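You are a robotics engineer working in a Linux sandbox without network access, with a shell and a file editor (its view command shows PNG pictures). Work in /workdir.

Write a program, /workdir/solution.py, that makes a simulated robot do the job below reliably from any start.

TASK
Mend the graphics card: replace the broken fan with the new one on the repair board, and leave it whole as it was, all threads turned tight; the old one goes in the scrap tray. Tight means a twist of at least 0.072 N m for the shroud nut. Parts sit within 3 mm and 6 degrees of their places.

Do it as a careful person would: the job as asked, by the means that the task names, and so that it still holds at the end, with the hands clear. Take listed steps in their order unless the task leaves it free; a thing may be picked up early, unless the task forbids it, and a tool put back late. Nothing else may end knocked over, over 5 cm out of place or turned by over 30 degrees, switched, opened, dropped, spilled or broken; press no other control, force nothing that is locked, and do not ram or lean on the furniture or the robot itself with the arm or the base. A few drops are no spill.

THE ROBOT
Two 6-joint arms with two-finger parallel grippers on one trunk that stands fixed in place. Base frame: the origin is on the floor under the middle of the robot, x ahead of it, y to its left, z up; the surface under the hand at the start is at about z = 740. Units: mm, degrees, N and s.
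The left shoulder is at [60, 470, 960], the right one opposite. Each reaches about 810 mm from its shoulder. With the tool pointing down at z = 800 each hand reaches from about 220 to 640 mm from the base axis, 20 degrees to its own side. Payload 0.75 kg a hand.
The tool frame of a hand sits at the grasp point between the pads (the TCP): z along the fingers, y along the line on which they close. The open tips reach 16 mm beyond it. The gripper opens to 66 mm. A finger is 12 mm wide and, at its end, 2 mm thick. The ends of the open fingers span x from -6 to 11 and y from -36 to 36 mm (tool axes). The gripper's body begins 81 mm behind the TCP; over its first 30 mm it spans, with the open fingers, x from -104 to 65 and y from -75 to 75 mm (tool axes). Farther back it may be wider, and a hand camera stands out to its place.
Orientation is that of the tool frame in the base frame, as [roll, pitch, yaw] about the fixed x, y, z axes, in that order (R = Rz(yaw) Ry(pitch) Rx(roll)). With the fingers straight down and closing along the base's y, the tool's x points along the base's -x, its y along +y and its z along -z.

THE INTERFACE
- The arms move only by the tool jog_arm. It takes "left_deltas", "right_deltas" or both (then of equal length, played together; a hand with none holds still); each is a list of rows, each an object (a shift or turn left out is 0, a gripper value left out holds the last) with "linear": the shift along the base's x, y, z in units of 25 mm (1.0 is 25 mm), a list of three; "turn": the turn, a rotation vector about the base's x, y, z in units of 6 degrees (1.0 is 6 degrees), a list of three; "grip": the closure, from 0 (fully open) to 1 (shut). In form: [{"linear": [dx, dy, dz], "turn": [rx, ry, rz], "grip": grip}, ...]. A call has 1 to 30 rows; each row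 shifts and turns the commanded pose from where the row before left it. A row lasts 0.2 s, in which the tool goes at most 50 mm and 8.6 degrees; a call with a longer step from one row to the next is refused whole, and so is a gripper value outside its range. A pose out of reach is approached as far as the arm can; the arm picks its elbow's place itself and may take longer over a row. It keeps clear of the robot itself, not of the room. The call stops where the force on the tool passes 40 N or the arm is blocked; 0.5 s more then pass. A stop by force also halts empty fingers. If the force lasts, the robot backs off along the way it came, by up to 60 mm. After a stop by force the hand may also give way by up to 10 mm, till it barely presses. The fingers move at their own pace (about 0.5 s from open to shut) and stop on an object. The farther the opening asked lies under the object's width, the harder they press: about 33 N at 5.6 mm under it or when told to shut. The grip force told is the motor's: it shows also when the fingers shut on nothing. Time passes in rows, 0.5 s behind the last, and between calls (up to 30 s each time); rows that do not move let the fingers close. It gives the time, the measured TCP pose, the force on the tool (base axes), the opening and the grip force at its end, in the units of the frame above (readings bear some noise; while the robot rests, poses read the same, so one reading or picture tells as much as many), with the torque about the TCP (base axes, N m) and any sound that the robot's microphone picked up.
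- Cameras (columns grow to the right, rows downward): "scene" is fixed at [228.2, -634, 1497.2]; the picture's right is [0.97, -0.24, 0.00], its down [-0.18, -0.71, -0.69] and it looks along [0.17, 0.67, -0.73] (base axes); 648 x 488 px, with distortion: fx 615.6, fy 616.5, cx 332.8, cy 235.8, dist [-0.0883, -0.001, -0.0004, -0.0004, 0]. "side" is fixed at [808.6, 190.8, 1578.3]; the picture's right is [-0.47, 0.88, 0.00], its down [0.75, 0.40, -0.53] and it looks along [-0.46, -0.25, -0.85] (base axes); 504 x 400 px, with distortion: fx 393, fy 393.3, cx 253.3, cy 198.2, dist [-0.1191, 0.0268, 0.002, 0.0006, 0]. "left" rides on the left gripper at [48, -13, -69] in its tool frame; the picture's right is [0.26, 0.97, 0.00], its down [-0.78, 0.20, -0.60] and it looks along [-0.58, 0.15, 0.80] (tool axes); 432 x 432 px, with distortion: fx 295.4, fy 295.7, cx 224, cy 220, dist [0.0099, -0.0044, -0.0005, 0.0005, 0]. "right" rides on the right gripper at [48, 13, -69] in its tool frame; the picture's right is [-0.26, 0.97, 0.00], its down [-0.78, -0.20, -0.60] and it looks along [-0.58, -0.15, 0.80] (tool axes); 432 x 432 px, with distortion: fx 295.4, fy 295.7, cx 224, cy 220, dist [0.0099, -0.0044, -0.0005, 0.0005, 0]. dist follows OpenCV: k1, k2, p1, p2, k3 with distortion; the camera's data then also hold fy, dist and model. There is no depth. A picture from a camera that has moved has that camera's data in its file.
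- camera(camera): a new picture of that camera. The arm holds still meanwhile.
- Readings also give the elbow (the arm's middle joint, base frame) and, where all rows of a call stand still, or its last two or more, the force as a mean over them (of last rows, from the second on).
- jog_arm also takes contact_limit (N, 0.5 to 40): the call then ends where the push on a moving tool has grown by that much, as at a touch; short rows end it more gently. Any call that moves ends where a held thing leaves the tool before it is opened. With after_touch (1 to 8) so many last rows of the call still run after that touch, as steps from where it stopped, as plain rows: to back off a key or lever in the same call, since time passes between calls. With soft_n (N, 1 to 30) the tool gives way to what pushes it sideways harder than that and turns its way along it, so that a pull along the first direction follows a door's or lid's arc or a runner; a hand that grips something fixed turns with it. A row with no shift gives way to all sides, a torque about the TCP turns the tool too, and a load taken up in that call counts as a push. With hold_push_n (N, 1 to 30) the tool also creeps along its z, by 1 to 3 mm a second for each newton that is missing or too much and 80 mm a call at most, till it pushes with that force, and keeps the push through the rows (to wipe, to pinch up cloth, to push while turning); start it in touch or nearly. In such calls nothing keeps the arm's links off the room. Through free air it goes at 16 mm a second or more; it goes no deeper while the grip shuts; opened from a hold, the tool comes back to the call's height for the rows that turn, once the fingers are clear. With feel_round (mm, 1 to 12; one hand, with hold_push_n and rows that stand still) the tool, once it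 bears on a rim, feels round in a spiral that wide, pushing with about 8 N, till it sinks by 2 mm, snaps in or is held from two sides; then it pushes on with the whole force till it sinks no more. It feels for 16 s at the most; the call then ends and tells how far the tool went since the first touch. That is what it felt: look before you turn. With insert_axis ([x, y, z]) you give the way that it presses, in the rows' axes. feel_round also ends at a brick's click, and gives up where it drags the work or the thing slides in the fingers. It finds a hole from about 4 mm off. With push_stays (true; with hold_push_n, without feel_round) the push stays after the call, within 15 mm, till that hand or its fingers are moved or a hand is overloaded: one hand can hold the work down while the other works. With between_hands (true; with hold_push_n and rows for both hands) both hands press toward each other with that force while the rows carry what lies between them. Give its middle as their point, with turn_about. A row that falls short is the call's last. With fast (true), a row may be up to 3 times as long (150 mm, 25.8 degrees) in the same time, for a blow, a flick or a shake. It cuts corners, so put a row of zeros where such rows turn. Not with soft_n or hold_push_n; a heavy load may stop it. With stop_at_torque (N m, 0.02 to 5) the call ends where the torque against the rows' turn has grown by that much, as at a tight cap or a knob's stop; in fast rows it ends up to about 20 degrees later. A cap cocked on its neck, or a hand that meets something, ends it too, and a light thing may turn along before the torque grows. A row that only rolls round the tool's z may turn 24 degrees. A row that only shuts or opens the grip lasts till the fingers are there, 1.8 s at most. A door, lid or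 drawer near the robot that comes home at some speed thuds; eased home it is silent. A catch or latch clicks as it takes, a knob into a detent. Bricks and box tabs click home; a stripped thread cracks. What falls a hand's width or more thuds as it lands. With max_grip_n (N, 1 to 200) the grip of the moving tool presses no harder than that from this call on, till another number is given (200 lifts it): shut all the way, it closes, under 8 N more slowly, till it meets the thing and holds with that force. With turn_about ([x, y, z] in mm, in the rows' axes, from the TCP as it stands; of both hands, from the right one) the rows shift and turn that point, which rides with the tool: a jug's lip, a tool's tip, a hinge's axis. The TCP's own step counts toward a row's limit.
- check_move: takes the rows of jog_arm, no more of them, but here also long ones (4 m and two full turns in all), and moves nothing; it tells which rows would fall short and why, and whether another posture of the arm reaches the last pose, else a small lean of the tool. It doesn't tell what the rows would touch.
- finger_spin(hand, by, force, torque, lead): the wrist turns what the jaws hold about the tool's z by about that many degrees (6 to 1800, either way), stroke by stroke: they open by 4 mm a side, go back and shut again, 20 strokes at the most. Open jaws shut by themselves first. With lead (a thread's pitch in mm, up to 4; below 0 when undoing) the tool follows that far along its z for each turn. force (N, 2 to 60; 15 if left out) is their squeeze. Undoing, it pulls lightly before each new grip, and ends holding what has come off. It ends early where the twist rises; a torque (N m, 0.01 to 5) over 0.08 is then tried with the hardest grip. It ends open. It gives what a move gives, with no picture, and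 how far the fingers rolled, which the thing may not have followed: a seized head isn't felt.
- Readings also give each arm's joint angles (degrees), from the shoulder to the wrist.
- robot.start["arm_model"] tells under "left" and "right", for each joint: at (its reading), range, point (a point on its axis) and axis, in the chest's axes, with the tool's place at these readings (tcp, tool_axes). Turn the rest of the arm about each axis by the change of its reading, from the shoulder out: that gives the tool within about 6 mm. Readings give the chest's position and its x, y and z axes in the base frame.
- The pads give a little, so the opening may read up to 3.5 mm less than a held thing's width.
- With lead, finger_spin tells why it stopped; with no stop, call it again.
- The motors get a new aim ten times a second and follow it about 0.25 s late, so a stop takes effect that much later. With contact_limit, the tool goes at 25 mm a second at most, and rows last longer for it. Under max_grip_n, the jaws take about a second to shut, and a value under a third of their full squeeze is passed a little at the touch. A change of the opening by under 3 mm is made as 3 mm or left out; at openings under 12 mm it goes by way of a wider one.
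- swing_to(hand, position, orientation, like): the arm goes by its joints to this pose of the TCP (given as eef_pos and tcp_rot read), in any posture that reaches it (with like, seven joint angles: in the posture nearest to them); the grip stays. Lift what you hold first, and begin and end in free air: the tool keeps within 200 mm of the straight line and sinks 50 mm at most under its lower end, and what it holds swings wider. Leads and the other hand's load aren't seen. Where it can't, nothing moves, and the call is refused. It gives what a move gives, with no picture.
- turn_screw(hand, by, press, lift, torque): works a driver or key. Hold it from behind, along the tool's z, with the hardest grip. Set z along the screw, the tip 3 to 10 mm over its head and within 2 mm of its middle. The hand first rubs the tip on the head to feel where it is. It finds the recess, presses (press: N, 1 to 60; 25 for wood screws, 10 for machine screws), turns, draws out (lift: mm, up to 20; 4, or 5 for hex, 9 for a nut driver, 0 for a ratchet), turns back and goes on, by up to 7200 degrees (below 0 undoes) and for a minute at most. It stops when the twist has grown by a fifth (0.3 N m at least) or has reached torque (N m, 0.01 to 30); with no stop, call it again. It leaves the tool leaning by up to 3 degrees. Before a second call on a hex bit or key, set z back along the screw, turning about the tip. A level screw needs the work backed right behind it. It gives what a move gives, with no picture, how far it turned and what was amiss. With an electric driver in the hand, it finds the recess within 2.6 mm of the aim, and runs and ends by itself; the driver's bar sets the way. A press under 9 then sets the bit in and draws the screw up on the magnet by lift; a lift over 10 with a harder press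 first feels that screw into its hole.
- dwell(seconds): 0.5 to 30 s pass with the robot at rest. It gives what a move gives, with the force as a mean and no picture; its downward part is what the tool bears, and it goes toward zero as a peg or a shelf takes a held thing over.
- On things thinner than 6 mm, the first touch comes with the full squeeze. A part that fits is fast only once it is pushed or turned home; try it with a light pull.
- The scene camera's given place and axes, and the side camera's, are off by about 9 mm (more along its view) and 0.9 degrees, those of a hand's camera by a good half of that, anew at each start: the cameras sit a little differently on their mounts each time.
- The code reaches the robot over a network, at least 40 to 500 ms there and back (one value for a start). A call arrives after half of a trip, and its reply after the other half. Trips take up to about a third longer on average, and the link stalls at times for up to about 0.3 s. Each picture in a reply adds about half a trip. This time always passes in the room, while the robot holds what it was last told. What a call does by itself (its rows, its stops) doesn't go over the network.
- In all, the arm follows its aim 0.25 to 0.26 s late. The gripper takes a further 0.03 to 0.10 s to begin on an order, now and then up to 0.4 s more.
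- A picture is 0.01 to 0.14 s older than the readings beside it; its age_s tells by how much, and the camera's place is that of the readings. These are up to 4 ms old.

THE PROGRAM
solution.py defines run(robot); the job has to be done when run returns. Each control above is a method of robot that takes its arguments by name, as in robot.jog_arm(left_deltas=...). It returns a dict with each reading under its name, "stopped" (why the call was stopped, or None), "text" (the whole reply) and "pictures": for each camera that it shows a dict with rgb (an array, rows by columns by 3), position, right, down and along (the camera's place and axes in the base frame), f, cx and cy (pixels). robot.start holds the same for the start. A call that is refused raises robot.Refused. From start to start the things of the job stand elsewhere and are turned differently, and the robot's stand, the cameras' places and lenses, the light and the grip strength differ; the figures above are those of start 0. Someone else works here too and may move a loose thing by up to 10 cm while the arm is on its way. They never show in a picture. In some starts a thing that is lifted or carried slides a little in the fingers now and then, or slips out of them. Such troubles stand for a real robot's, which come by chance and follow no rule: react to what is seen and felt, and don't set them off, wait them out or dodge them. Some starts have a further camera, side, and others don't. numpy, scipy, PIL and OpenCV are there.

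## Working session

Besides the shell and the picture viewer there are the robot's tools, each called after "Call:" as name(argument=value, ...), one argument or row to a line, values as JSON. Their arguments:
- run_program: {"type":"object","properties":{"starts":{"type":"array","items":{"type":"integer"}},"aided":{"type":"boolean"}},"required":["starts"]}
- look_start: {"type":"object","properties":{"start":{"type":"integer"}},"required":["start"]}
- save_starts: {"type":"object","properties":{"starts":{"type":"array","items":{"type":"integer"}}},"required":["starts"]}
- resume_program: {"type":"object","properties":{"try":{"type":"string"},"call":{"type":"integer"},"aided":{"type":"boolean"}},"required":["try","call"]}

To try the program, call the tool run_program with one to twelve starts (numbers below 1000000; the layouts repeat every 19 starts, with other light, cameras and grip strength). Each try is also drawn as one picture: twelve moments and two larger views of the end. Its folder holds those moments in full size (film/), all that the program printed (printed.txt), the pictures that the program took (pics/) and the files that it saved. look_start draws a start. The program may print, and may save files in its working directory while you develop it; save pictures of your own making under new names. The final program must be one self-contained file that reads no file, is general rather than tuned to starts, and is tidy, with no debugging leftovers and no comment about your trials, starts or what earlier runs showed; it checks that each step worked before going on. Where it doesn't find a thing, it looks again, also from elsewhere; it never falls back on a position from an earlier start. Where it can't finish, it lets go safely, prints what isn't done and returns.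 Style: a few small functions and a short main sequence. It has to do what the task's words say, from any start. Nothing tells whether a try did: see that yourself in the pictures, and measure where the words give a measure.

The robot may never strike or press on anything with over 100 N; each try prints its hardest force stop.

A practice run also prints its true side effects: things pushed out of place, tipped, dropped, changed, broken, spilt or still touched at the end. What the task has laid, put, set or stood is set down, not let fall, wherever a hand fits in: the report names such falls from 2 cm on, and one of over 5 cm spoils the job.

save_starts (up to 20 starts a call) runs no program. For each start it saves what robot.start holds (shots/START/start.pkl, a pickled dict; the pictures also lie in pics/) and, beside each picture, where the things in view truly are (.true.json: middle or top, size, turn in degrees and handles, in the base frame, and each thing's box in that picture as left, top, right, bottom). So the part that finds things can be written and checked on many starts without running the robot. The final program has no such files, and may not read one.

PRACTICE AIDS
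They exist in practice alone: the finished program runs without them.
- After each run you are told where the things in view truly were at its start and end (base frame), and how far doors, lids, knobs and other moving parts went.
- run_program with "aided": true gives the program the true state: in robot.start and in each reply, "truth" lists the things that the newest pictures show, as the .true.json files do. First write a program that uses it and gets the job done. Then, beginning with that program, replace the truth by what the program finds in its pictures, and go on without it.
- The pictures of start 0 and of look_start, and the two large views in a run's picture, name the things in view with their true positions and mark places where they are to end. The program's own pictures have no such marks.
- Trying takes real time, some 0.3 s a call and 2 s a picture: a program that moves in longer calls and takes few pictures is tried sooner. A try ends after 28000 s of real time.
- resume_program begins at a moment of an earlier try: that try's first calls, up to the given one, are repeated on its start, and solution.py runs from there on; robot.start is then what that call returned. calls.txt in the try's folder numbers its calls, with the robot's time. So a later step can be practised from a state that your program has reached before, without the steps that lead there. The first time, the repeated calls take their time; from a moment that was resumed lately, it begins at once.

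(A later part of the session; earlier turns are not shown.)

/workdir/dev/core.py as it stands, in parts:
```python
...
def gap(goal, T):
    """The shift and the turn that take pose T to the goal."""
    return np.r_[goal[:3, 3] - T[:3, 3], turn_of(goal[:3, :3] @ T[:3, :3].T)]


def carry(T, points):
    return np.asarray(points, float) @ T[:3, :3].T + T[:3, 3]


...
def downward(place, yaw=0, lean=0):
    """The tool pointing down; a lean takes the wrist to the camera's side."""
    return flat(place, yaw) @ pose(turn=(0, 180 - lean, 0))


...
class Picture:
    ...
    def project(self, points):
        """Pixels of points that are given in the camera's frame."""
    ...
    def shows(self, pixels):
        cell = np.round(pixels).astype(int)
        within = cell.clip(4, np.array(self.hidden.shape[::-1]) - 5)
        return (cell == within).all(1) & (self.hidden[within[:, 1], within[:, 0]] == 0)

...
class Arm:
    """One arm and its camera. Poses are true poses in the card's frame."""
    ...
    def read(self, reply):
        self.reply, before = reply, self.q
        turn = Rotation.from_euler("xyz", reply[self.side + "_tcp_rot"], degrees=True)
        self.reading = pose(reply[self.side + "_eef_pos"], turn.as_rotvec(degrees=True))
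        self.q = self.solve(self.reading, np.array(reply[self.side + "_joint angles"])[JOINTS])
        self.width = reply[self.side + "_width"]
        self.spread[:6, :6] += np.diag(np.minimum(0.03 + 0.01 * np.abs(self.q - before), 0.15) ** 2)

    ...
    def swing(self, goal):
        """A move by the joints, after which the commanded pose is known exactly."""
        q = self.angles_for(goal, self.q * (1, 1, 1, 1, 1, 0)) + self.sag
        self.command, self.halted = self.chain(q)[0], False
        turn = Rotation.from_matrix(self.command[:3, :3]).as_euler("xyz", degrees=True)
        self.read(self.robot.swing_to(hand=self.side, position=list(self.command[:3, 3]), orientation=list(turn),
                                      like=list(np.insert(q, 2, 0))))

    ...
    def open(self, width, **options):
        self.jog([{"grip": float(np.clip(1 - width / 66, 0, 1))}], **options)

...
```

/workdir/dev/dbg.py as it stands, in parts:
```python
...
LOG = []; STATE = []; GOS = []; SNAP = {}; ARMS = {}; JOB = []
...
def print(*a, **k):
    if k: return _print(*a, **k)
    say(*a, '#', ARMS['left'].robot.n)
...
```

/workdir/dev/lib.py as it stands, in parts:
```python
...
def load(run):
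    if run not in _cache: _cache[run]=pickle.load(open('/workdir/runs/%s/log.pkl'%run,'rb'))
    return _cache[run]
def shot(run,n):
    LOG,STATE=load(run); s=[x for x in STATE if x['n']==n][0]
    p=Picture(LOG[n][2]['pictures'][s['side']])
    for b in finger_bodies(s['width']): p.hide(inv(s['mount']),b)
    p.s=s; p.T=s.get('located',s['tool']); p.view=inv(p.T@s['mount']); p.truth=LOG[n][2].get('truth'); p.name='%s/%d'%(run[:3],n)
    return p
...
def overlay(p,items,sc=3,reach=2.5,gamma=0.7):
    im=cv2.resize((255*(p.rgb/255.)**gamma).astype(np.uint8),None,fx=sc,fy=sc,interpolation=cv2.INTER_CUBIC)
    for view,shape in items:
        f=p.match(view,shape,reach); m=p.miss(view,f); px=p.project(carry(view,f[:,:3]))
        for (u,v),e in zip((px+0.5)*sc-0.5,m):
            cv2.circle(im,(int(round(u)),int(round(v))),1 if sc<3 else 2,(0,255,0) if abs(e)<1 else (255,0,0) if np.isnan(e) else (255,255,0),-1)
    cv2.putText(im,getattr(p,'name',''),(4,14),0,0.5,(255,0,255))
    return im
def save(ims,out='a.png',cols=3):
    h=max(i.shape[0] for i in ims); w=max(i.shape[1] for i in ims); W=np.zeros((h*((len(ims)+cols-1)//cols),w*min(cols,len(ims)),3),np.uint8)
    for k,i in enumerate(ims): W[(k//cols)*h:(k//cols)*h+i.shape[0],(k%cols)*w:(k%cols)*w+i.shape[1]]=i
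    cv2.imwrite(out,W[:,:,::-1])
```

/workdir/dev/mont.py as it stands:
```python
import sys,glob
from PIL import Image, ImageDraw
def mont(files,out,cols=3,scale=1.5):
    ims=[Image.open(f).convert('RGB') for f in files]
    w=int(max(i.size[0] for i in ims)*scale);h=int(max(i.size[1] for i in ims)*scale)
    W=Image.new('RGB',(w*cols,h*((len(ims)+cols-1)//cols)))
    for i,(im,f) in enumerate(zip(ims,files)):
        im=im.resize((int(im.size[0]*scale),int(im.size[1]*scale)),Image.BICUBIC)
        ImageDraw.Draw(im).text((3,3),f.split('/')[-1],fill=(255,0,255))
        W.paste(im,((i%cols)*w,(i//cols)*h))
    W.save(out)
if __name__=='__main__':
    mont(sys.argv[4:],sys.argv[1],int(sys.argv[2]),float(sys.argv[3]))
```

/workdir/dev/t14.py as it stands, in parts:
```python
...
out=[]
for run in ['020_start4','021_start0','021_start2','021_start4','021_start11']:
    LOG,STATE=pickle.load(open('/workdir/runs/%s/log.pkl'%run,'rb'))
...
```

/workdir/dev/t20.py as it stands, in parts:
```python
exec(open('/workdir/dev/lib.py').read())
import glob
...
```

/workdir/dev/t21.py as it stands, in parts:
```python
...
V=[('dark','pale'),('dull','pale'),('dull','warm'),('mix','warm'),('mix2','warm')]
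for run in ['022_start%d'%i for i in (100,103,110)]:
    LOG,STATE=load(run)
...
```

View /workdir/a.png

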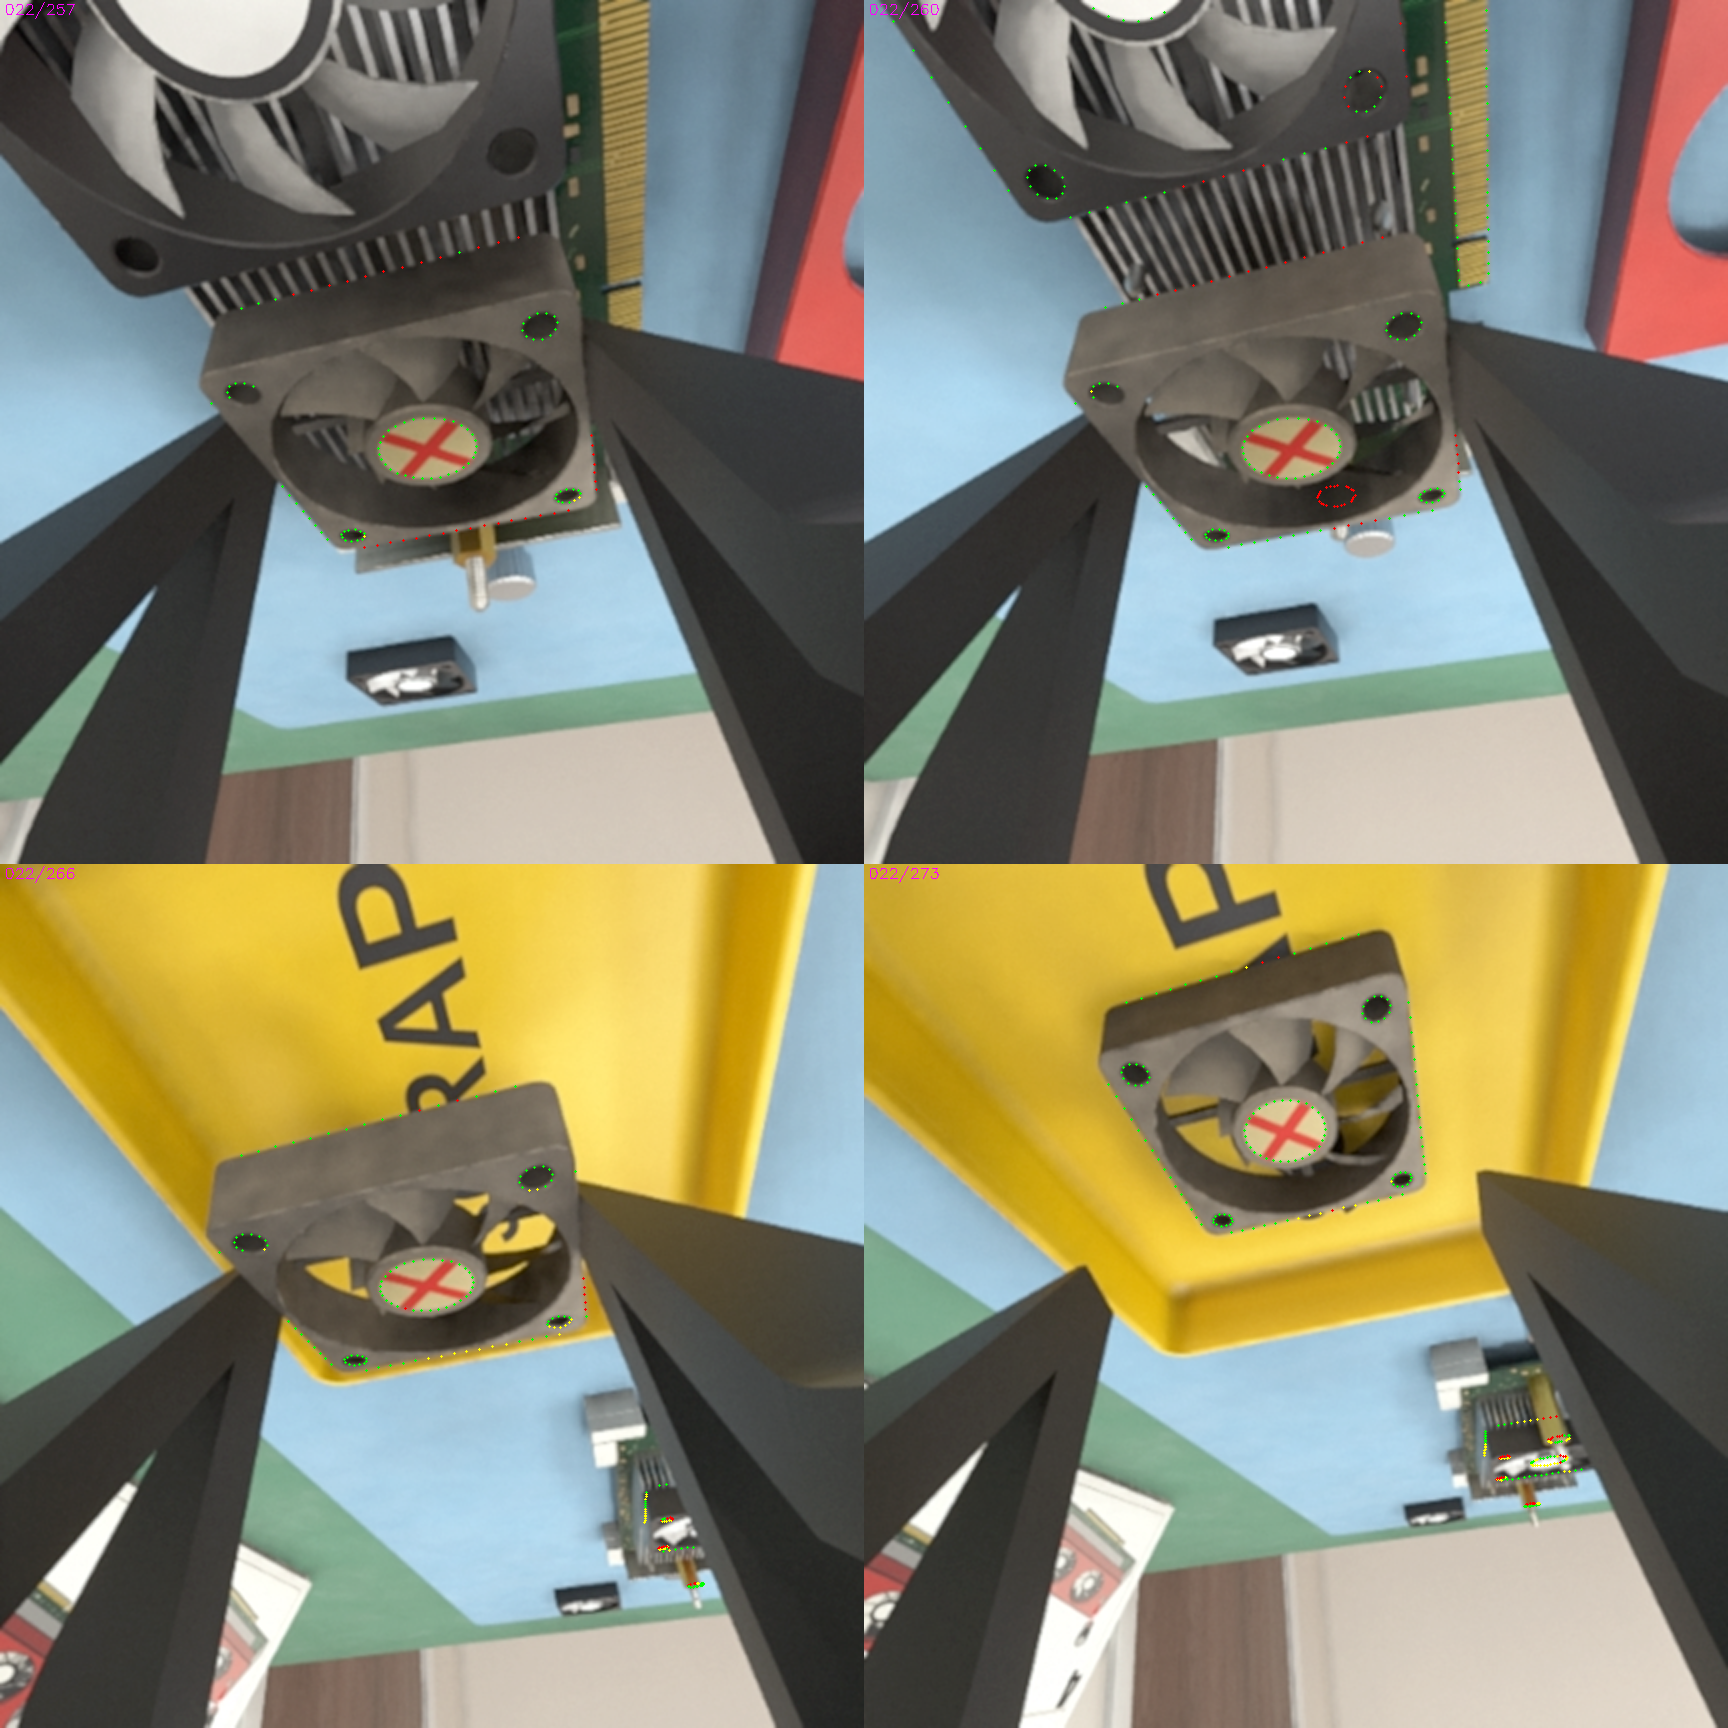

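```bash
cd /workdir && cat > dev/t23.py <<'EOF'
exec(open('/workdir/dev/lib.py').read())
ims=[]
for a in sys.argv[1:]:
    run,n=a.split(':'); p=shot('022_start'+run if len(run)==3 else run,int(n)); s=p.s
    f=[x for x in s['fits'] if 'nut' in x[0]][-1]
    c=p.project(carry(f[1],[(0,0,12)]))[0]; im=overlay(p,[(f[1],nut_shape)],4,gamma=0.9)
    x,y=(c*4).astype(int); im=im[max(y-220,0):y+220,max(x-220,0):x+220].copy(); cv2.putText(im,a+' %.2f'%f[2],(4,14),0,0.5,(255,0,255)); ims.append(im)
save(ims,'a.png',4)
EOF
python3 dev/t23.py 103:209 103:464 108:209 110:215 106:375 105:122 102:574 109:210 111:196 101:363 104:370 100:203
```

```text
(no output)
```

View /workdir/a.png

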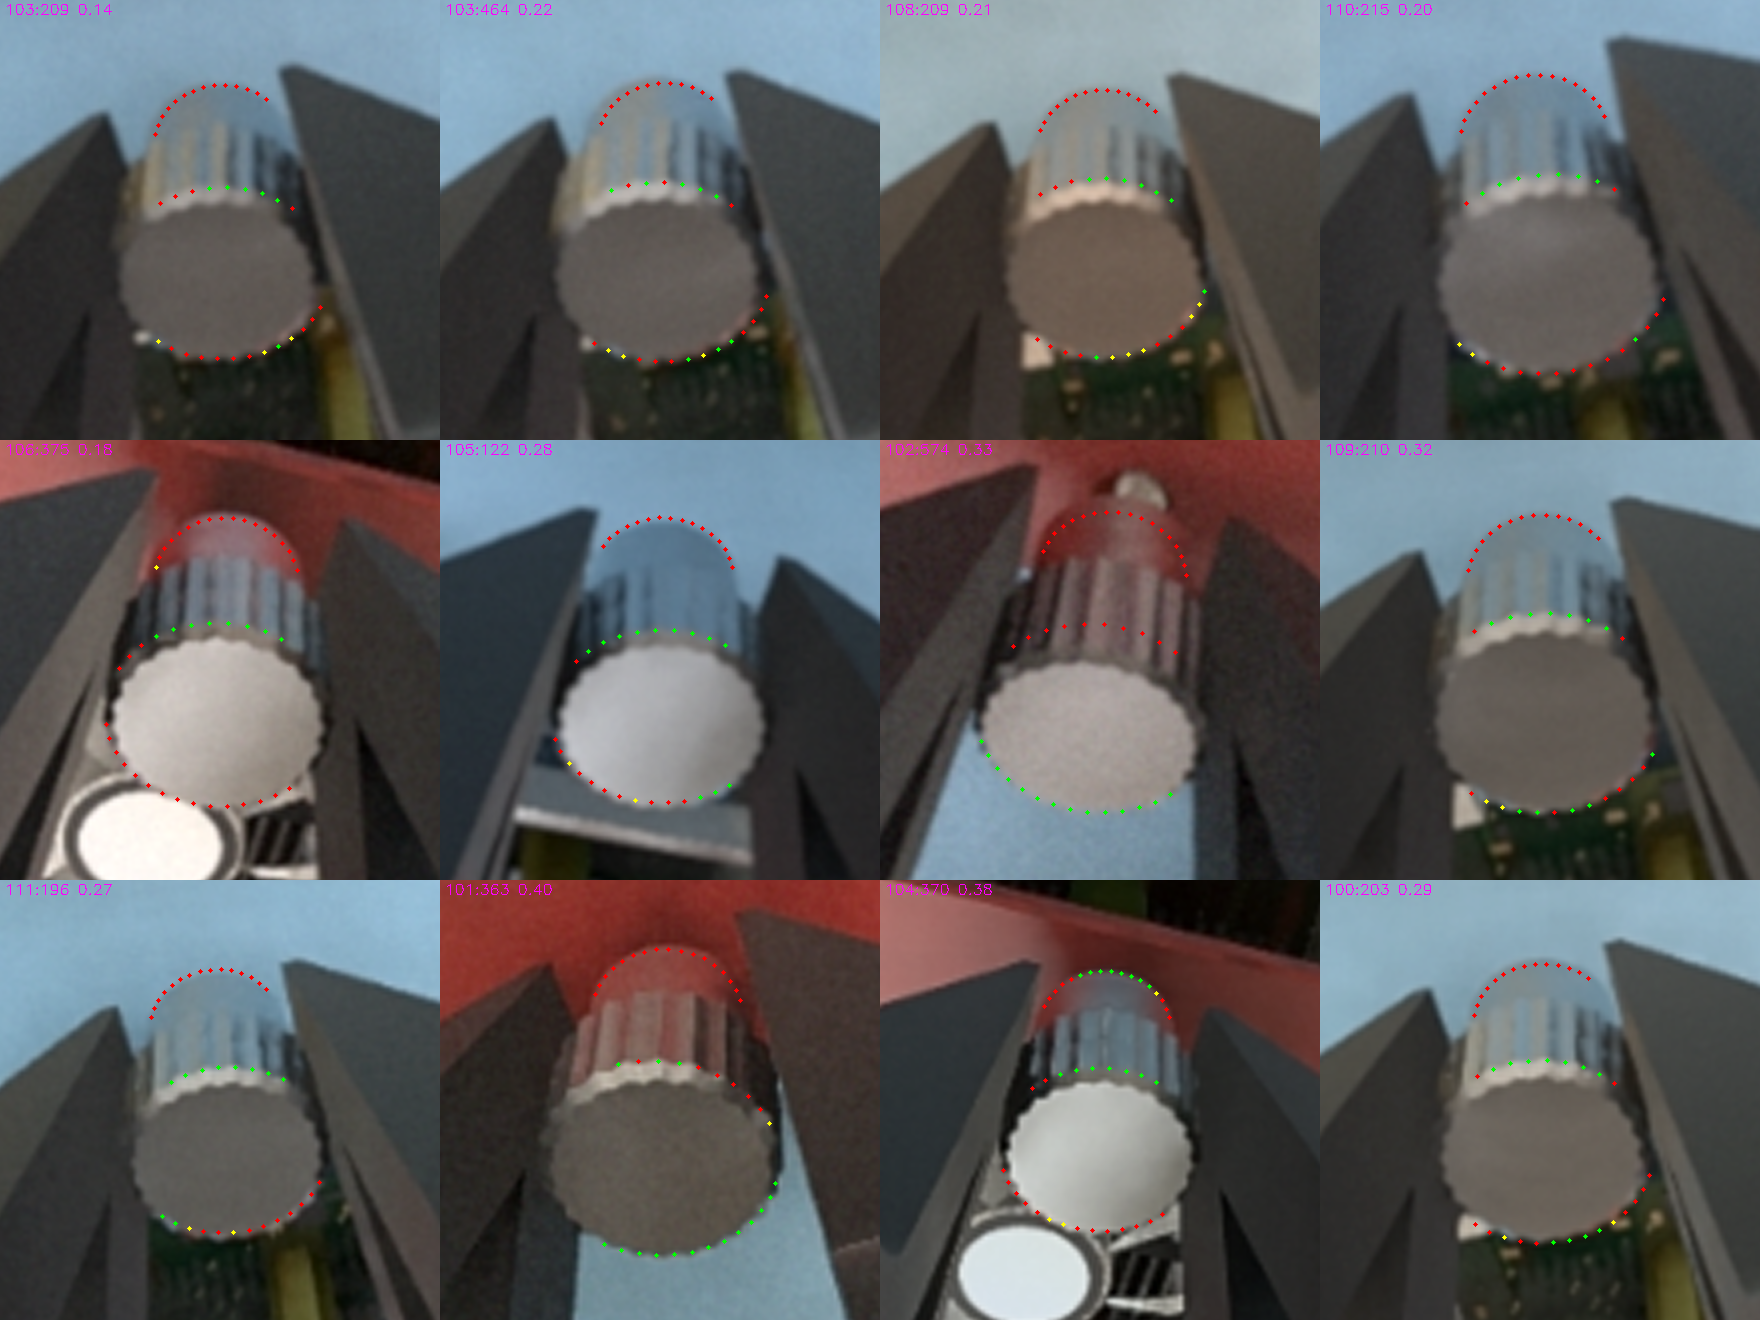

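```bash
cd /workdir && sed -n '/STEP 6/,/STEP 7/p' runs/022_start100/log.txt | cut -c1-190 | head -14; sed -n '/STEP 7/,/STEP 8/p' runs/022_start102/log.txt | cut -c1-190 | head -50
```

```text
STEP 6 install new fan # 271 t 405.6 cpu 19
  locate left # 275 False 0 0.00 7 jump [0. 0. 0. 0. 0. 0.]
  refit new fan # 275 0.88 by [ 3.1  -0.94 -0.36  0.04 -0.03  0.33] at [ -4.06 231.83  -0.84] [(391, 253, 754, 130, 0), (393, -9, 780, -90, 0)]
  locate left # 277 False 0 0.00 7 jump [0. 0. 0. 0. 0. 0.]
  refit new fan # 277 0.12 by [  1.44 -10.42   2.36  -0.1    0.1    2.36] at [  3.8  224.81   1.44] [(436, 208, 754, 133, 0), (393, -9, 780, -90, 0)]
the new fan is not where it was # 277
  refit new fan # 283 1.00 by [ 0.45 -0.66 -1.59  0.57  1.58 -1.49] at [ 40.85 188.22  -1.59] [(436, 208, 754, 133, 0), (393, -9, 780, -90, 0)]
  refit new fan # 285 0.86 by [ 0.14 -0.34  0.67 -0.67 -1.05 -0.25] at [ 40.7  187.86  -0.93] [(436, 208, 754, 133, 0), (393, -9, 780, -90, 0)]
  locate left # 288 True 207 0.90 1 jump [ 0.82 -0.6   0.13 -0.13 -0.3  -0.15]
  refit new fan # 288 0.87 by [ 2.53  1.14  1.12  0.32 -0.22 -0.03] at [ 43.28 186.8    0.17] [(436, 208, 754, 133, 0), (393, -9, 780, -90, 0)]
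  locate left # 290 True 63 0.57 7 jump [-0.03  0.02  0.27 -0.04 -0.13  0.1 ]
  refit new fan # 290 0.89 by [ 0.48 -0.17 -0.37  0.15 -0.2  -0.03] at [ 43.48 186.33  -0.2 ] [(436, 208, 754, 133, 0), (393, -9, 780, -90, 0)]
  locate left # 294 False 5 0.56 7 jump [0. 0. 0. 0. 0. 0.]
  refit new fan # 294 0.92 by [ 0.14 -0.34 -0.63 -0.32 -0.24 -0.1 ] at [ 43.32 186.    -0.83] [(436, 208, 754, 133, 0), (393, -9, 780, -90, 0)]
STEP 7 install shroud # 318 t 467.2 cpu 23
  locate left # 321 True 36 0.78 1 jump [ 0.2   0.01  0.53 -0.03 -0.04  0.04]
  refit shroud # 321 1.00 by [ 0.28  1.73  1.31  0.05 -0.08  0.1 ] at [96.71  5.83  0.75] [(489, 77, 754, -90, 0)]
  locate left # 326 False 0 0.00 7 jump [0. 0. 0. 0. 0. 0.]
  refit shroud # 326 0.01 by [-0.81  0.27 -0.02 -0.   -0.01 -0.44] at [95.9   6.1   0.74] [(469, 134, 754, -90, 0)]
the shroud is not where it was # 326
  refit shroud # 332 1.00 by [-0.31  0.98  1.52  0.25  0.27  0.17] at [76.69 61.98  1.52] [(469, 134, 754, -90, 0)]
  refit shroud # 334 1.00 by [ 0.65 -0.47  0.24 -0.18  0.15  0.09] at [77.34 61.52  1.76] [(469, 134, 754, -90, 0)]
  locate left # 337 True 145 0.86 1 jump [ 0.03  0.6  -1.05  0.07  0.05  0.16]
  refit shroud # 337 1.00 by [-1.39  1.32 -1.52 -0.03 -0.02  0.09] at [75.94 62.83  0.25] [(469, 134, 754, -90, 0)]
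  locate left # 339 True 47 0.82 1 jump [-0.44  0.92 -0.27 -0.01  0.01  0.09]
  refit shroud # 339 1.00 by [-0.18  0.16 -0.69 -0.25  0.01  0.07] at [75.76 63.   -0.44] [(469, 134, 754, -90, 0)]
  # 342 jog_arm {} ['stopped in row 4 (left hand): the force on the tool passed its limit at 40 N (the readings are from after the stop); the commanded pose is now the measured one']
the left arm was stopped: stopped in row 4 (left hand): the force on the tool passed its limit at 40 N (the readings are from after the stop); the commanded pose is now the measured one # 34
  locate left # 350 True 109 0.80 1 jump [-0.87 -0.   -0.34  0.06  0.11 -0.04]
  refit shroud # 350 1.00 by [ 0.13 -0.27  0.37  0.12 -0.09 -0.02] at [75.89 62.73 -0.08] [(469, 134, 754, -90, 0)]
  locate left # 354 True 34 0.74 1 jump [ 0.48 -0.01  0.12 -0.06 -0.03  0.05]
  refit shroud # 354 1.00 by [-0.18  0.35 -0.37 -0.11  0.03  0.06] at [75.71 63.08 -0.45] [(469, 134, 754, -90, 0)]
  # 356 jog_arm {} ['stopped in row 4 (left hand): the force on the tool passed its limit at 40 N (the readings are from after the stop); the commanded pose is now the measured one']
the left arm was stopped: stopped in row 4 (left hand): the force on the tool passed its limit at 40 N (the readings are from after the stop); the commanded pose is now the measured one # 35
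  locate left # 363 True 110 0.81 1 jump [ 0.15 -0.53  0.09 -0.02 -0.04 -0.07]
  refit shroud # 363 1.00 by [-0.1  -0.5  -0.05  0.04  0.03 -0.05] at [75.61 62.58 -0.5 ] [(469, 134, 754, -90, 0)]
  locate left # 369 True 35 0.71 1 jump [-0.48  1.02 -0.51  0.01  0.04  0.11]
  refit shroud # 369 1.00 by [ 0.09  0.41  0.01 -0.05  0.01  0.08] at [75.7  62.98 -0.49] [(469, 134, 754, -90, 0)]
  # 371 jog_arm {} ['stopped in row 4 (left hand): the force on the tool passed its limit at 40 N (the readings are from after the stop); the commanded pose is now the measured one']
the left arm was stopped: stopped in row 4 (left hand): the force on the tool passed its limit at 40 N (the readings are from after the stop); the commanded pose is now the measured one # 37
  locate left # 378 True 99 0.75 1 jump [ 0.01 -0.51  0.14 -0.04 -0.03 -0.06]
  refit shroud # 378 1.00 by [ 0.13 -0.1   0.38  0.03  0.04  0.03] at [75.83 62.89 -0.11] [(469, 134, 754, -90, 0)]
  locate left # 383 True 39 0.75 1 jump [ 0.12  0.26  0.27 -0.05 -0.04  0.05]
  refit shroud # 383 1.00 by [-0.14  0.1  -0.41 -0.12 -0.09 -0.04] at [75.68 62.98 -0.52] [(469, 134, 754, -90, 0)]
  go left [75.8  63.08 18.48] (1, 5) calls 14 miss [-3.33 -1.39 -1.38  0.15  0.37 -0.34] # 397
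  locate left # 398 False 15 0.94 1 jump [0. 0. 0. 0. 0. 0.]
  refit shroud # 398 1.00 by [ 0.61 -0.16 -0.35 -0.07  0.    0.06] at [76.29 62.82 -0.87] [(470, 134, 754, -90, 0)]
  held  shroud # 400 1.00 by [ 0.02  0.14  0.16  0.06 -0.08 -0.1 ] [(470, 134, 755, -90, 0)]
  held  shroud # 409 1.00 by [-0.04  0.13 -0.06 -0.15 -0.12 -0.1 ] [(464, 133, 798, -91, 1)]
  locate left # 409 True 47 0.65 7 jump [ 2.74 -0.86  0.21 -0.13 -0.24 -0.  ]
  held  shroud # 414 0.99 by [ 0.07 -0.25 -0.11  0.03 -0.11  0.07] [(388, 71, 809, -90, 0)]
  locate left # 414 True 128 0.70 1 jump [ 0.02 -0.   -0.19  0.32  0.11 -0.49]
  held  shroud # 418 1.00 by [ 0.   -0.02  0.01  0.01  0.06  0.01] [(391, 71, 798, -90, 0)]
  locate left # 418 True 114 0.67 1 jump [ 0.32 -0.24  0.13 -0.01 -0.04  0.01]
pressed left # 424 load [ 0.95 -0.95 27.39 -0.14 -0.13 -0.01] roll 38.7 w 57.4 F [-0.6, 1.0, 11.4] -0.02 [(391, 71, 782, -90, 0)]
  held  shroud # 425 0.99 by [-0.01  0.06  0.17 -0.13 -0.09 -0.02] [(391, 71, 782, -90, 0)]
  locate left # 425 True 85 1.00 1 jump [-0.1   0.1   0.52  0.06  0.23 -0.  ]
  locate left # 429 True 137 0.99 1 jump [-0.19 -0.18 -0.85  0.02  0.07 -0.11]
  refit shroud # 429 0.99 by [-0.03  0.02  0.11  0.11  0.22  0.05] at [ 0.73 -0.75 28.19] [(392, 71, 783, -90, 0)]
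STEP 8 install left nut # 431 t 608.8 cpu 30
```

```bash
cd /workdir && cat > dev/t24.py <<'EOF'
exec(open('/workdir/dev/lib.py').read())
run='021_start11'; LOG,STATE=load(run); ims=[]
for s in STATE:
    if s['n']<482: continue
    p=shot(run,s['n']); c=p.project(carry(p.view,[(-84,-133,8)]))
    d=norm(carry(p.view,[(-84,-133,8)]))
    if p.shows(c)[0] and d<330:
        x,y=c[0].astype(int); r=int(24*296/d); im=np.pad(p.rgb,((80,80),(80,80),(0,0)))[y+80-r:y+80+r,x+80-r:x+80+r]
        im=cv2.resize(im,(300,300),interpolation=cv2.INTER_CUBIC); cv2.putText(im,'%d d%d'%(s['n'],d),(4,14),0,0.5,(255,0,255)); ims.append(im)
print(len(ims)); save(ims[:20],'a.png',5)
EOF
python3 dev/t24.py; python3 dev/mont.py b.png 3 1.3 runs/021_start11/n0479.jpg runs/021_start11/n0482.jpg runs/020_start4/n0211.jpg
```

```text
12
```

View /workdir/a.png

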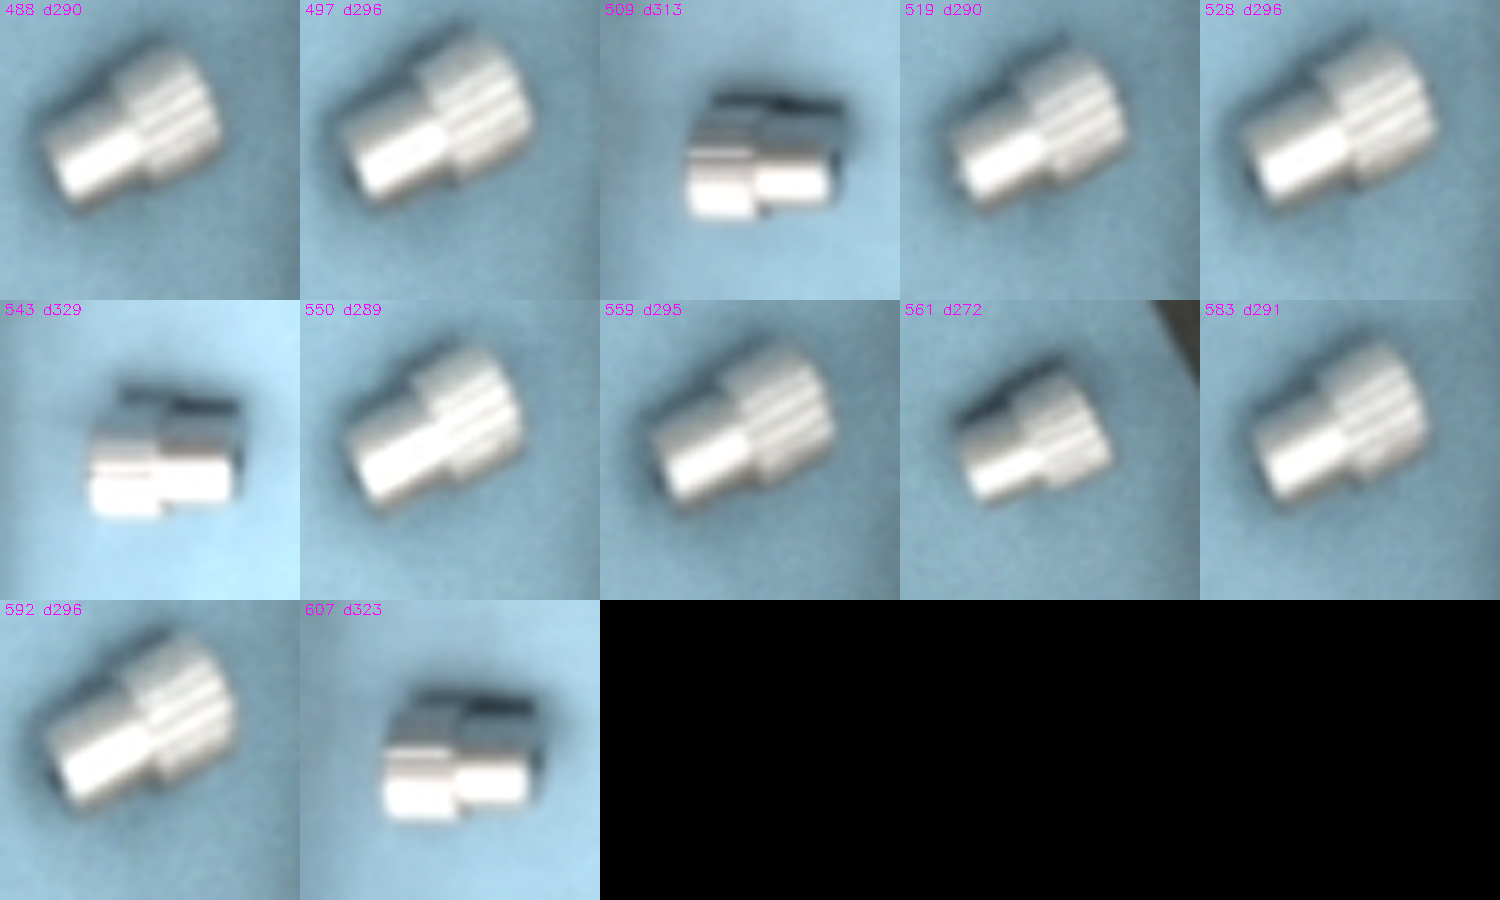

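View /workdir/b.png

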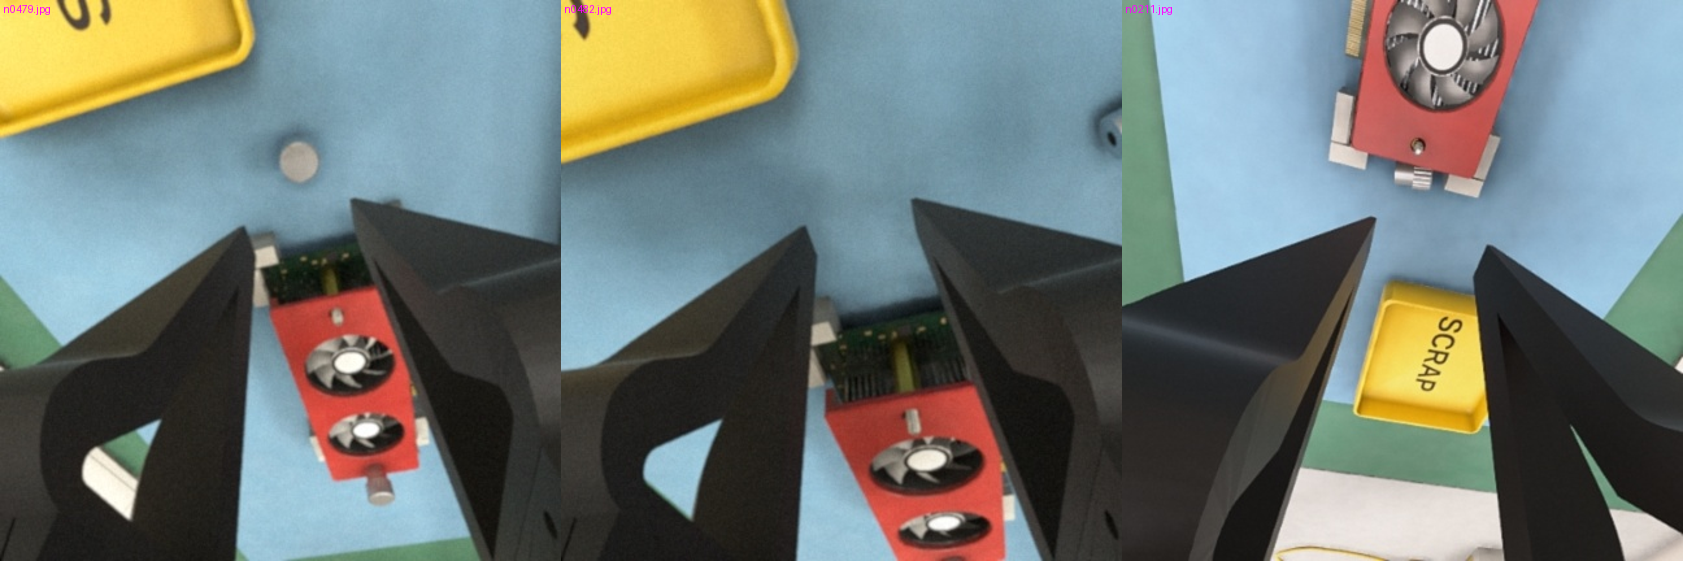

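```bash
cd /workdir && ls dev; grep -l check_move dev/*.py; cat $(grep -l check_move dev/*.py | grep -v dbg | tail -1) | tail -40; ls -t runs | head -20
```

```text
an1.py
arm0.py
base.py
calls.py
core.py
core_v1.py
core_v2.py
core_v3.py
crop.py
dbg.py
exp1.py
exp2.py
exp3.py
exp3lib.py
exp4.py
exp5.py
exp6.py
fing.pkl
fit004.pkl
job.py
job_v3.py
joints.py
lib.py
mk.sh
mont.py
mount004.pkl
nuts.pkl
o.png
ov.py
plot.py
show.py
t1.py
t10.py
t11.py
t12.py
t13.py
t14.py
t15.py
t2.py
t20.py
t21.py
t22.py
t23.py
t24.py
t3.py
t4.py
t5.py
t6.py
t7.py
t8.py
t9.py
vis0.py
dev/dbg.py
dev/exp6.py
def run(robot):
    L,R=Arm(robot,'left'),Arm(robot,'right')
    for A in (R,L):
        A.swing(downward((20,A.sign*350,200),A.yaw)); print(A.side,A.q,gap(downward((20,A.sign*350,200),A.yaw),A.tool))
        print('calib',A.calibrate()); A.picture()
    def ok(A,x,y,z,yaw,lean=0):
        G=downward((x,y,z),yaw,lean); d=gap(G,A.command)
        t=robot.check_move(**{A.side+'_deltas':[{'linear':list(d[:3]/25),'turn':list(d[3:]/6)}]})['text']
        return t
    A=L
    print(ok(A,300,100,770,-90)); print(ok(A,200,100,770,-90))
    for yaw in (-135,-90,-45,-180,-215):
        for y in (-60,40,140,240):
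            lo,hi=120,360
            for k in range(5):
                m=(lo+hi)/2; t=ok(A,m,y,770 if yaw>-150 else 811,yaw)
                if 'body' in t or 'itself' in t: lo=m
                else: hi=m
            print(yaw,y,lo,hi,t[:200] if 'short' in t and 'body' not in t else '')
022_start102
022_start103
022_start108
022_start109
022_start106
022_start101
022_start105
022_start111
022_start104
022_start107
022_start100
022_start110
021_start4
021_start2
021_start11
021_start0
020_start4
019_start11
018_start9
017_start9
```

```bash
cd /workdir && cat > dev/exp7.py <<'EOF'
def run(robot):
    L,R=Arm(robot,'left'),Arm(robot,'right')
    for A in (R,L): A.swing(A.rest)
    A=L; out=open('reach.txt','w')
    def ok(x,y,z,turn,lean=0):
        mid=downward((380,200,900),A.yaw); d=gap(mid,A.command)
        rows=[{'linear':list(d[:3]/25),'turn':list(d[3:]/6)}]
        up=downward((x,y,z+60),A.yaw+turn)
        rows+=[{'linear':list((up[:3,3]-mid[:3,3])/25),'turn':[0,0,turn/6]}]
        d=gap(downward((x,y,z),A.yaw+turn,lean),up)
        rows+=[{'linear':list(d[:3]/25),'turn':list(d[3:]/6)}]
        t=robot.check_move(left_deltas=rows)['text']
        print(x,y,z,turn,lean,t.replace('\n',' | ')[:400],file=out,flush=True)
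        return t
    for turn in (-135,-90,-45,0,45,90,135):
        res=[]
        for y in (-40,60,160,260):
            lo,hi=130,350
            for k in range(5):
                m=(lo+hi)/2; t=ok(m,y,770,turn)
                if 'short' in t: lo=m
                else: hi=m
            res.append(round(hi))
        print(turn,res)
    for lean in (-30,-40,45,50):
        print(lean,[(x,y) for x in (260,320,400,480) for y in (130,200,280,340) if 'short' in ok(x,y,768,0,lean)])
EOF
cat dev/core.py dev/exp7.py > solution.py
```

```text
(no output)
```

Call:
run_program(
  starts=[9],
)

```text
start 9: the program ran to its end; ended at 61 s after 206 calls; force stops 0; side effects: none; picture: runs/023_start9/film.png
truly, at the start (base frame, mm): fan shroud middle [343.0, 22.0, 783.0], turned -90.0 degrees; fan middle [365.0, 238.0, 754.0], turned -73.0 degrees; fan middle [343.0, -9.0, 780.0], turned -90.0 degrees; shroud nut middle [343.0, 91.0, 799.0], turned -90.0 degrees; shroud nut middle [343.0, -47.0, 799.0], turned -90.0 degrees; broken fan middle [343.0, 53.0, 780.0], turned -90.0 degrees; scrap tray top [403.0, -213.0, 752.0], turned -90.0 degrees; scrap tray middle [403.0, -213.0, 760.0], turned -90.0 degrees; graphics card middle [339.0, 23.0, 777.0], turned -90.0 degrees; repair board middle [363.0, 22.0, 752.0], turned -90.0 degrees; graphics card leaflet middle [687.0, 28.0, 873.0], turned -81.0 degrees
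truly, at the end (base frame, mm): fan shroud middle [343.0, 22.0, 783.0], turned -90.0 degrees; fan middle [365.0, 238.0, 754.0], turned -73.0 degrees; fan middle [343.0, -9.0, 780.0], turned -90.0 degrees; shroud nut middle [343.0, 91.0, 799.0], turned -90.0 degrees; shroud nut middle [343.0, -47.0, 799.0], turned -90.0 degrees; broken fan middle [343.0, 53.0, 780.0], turned -90.0 degrees; scrap tray top [403.0, -213.0, 752.0], turned -90.0 degrees; scrap tray middle [403.0, -213.0, 760.0], turned -90.0 degrees; graphics card middle [339.0, 23.0, 777.0], turned -90.0 degrees; repair board middle [363.0, 22.0, 752.0], turned -90.0 degrees; yellow plug middle [512.0, -677.0, 745.0], turned -90.0 degrees
-135 [240, 240, 240, 240]
-90 [212, 212, 212, 212]
-45 [240, 240, 240, 240]
0 [240, 240, 240, 240]
45 [240, 240, 240, 240]
90 [212, 212, 212, 212]
135 [240, 240, 240, 240]
-30 [(480, 130)]
-40 [(480, 130)]
45 []
50 []
```

```bash
cd /workdir && grep -E "^(2[0-3][0-9.]+) (260|60) 770 (0|90|-90|45) " runs/023_start9/reach.txt | cut -c1-420 | head -14; tail -3 runs/023_start9/reach.txt; grep "^480 130" runs/023_start9/reach.txt | cut -c1-420
```

```text
212.5 60 770 -90 0 every row is in reach
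205.625 60 770 -90 0 left hand would fall short: row 3 (row 3: the arm would meet the robot's body; short by 14.0 mm and 0.0 degrees; another posture of the arm reaches the last pose)
212.5 260 770 -90 0 every row is in reach
205.625 260 770 -90 0 left hand would fall short: row 3 (row 3: the arm would meet the robot's body; short by 14.0 mm and 0.0 degrees; another posture of the arm reaches the last pose)
212.5 60 770 0 0 left hand would fall short: row 2, 3 (row 2: the arm would meet the robot's body; short by 11.0 mm and 0.0 degrees; no clear posture reaches the last pose from here)
226.25 60 770 0 0 left hand would fall short: row 3 (row 3: the arm would meet the robot's body; short by 50.0 mm and 0.0 degrees; no clear posture reaches the last pose from here; it does with the tool turned by [0.0, 15.0, 0.0] degrees about the base axes)
233.125 60 770 0 0 left hand would fall short: row 3 (row 3: the arm would meet the robot's body; short by 34.0 mm and 0.0 degrees; no clear posture reaches the last pose from here; it does with the tool turned by [0.0, 15.0, 0.0] degrees about the base axes)
212.5 260 770 0 0 left hand would fall short: row 2, 3 (row 2: the arm would meet the robot's body; short by 9.0 mm and 0.0 degrees; no clear posture reaches the last pose from here)
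226.25 260 770 0 0 left hand would fall short: row 3 (row 3: the arm would meet the robot's body; short by 50.0 mm and 0.0 degrees; no clear posture reaches the last pose from here; it does with the tool turned by [0.0, 15.0, 0.0] degrees about the base axes)
233.125 260 770 0 0 left hand would fall short: row 3 (row 3: the arm would meet the robot's body; short by 35.0 mm and 0.0 degrees; no clear posture reaches the last pose from here; it does with the tool turned by [0.0, 15.0, 0.0] degrees about the base axes)
212.5 60 770 45 0 left hand would fall short: row 2, 3 (row 2: the arm would meet the robot's body; short by 6.0 mm and 1.0 degrees; no clear posture reaches the last pose from here)
226.25 60 770 45 0 left hand would fall short: row 3 (row 3: the arm would meet the robot's body; short by 41.0 mm and 0.0 degrees; no clear posture reaches the last pose from here; it does with the tool turned by [0.0, 15.0, 0.0] degrees about the base axes)
233.125 60 770 45 0 left hand would fall short: row 3 (row 3: the arm would meet the robot's body; short by 26.0 mm and 0.0 degrees; no clear posture reaches the last pose from here; it does with the tool turned by [-11.0, 11.0, 0.0] degrees about the base axes)
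212.5 260 770 45 0 left hand would fall short: row 2, 3 (row 2: the arm would meet the robot's body; short by 5.0 mm and 1.0 degrees; no clear posture reaches the last pose from here)
480 200 768 0 50 every row is in reach
480 280 768 0 50 every row is in reach
480 340 768 0 50 every row is in reach
480 130 768 0 -30 left hand would fall short: row 3 (row 3: joint 2 at its end (1 is at the shoulder); short by 8.0 mm and 4.0 degrees; no clear posture reaches the last pose from here; it does with the tool turned by [-11.0, -9.0, -5.0] degrees about the base axes)
480 130 768 0 -40 left hand would fall short: row 3 (row 3: joint 2 at its end (1 is at the shoulder); short by 20.0 mm and 14.0 degrees; no clear posture reaches the last pose from here; it does with the tool turned by [0.0, -23.0, -19.0] degrees about the base axes)
480 130 768 0 45 every row is in reach
480 130 768 0 50 every row is in reach
```

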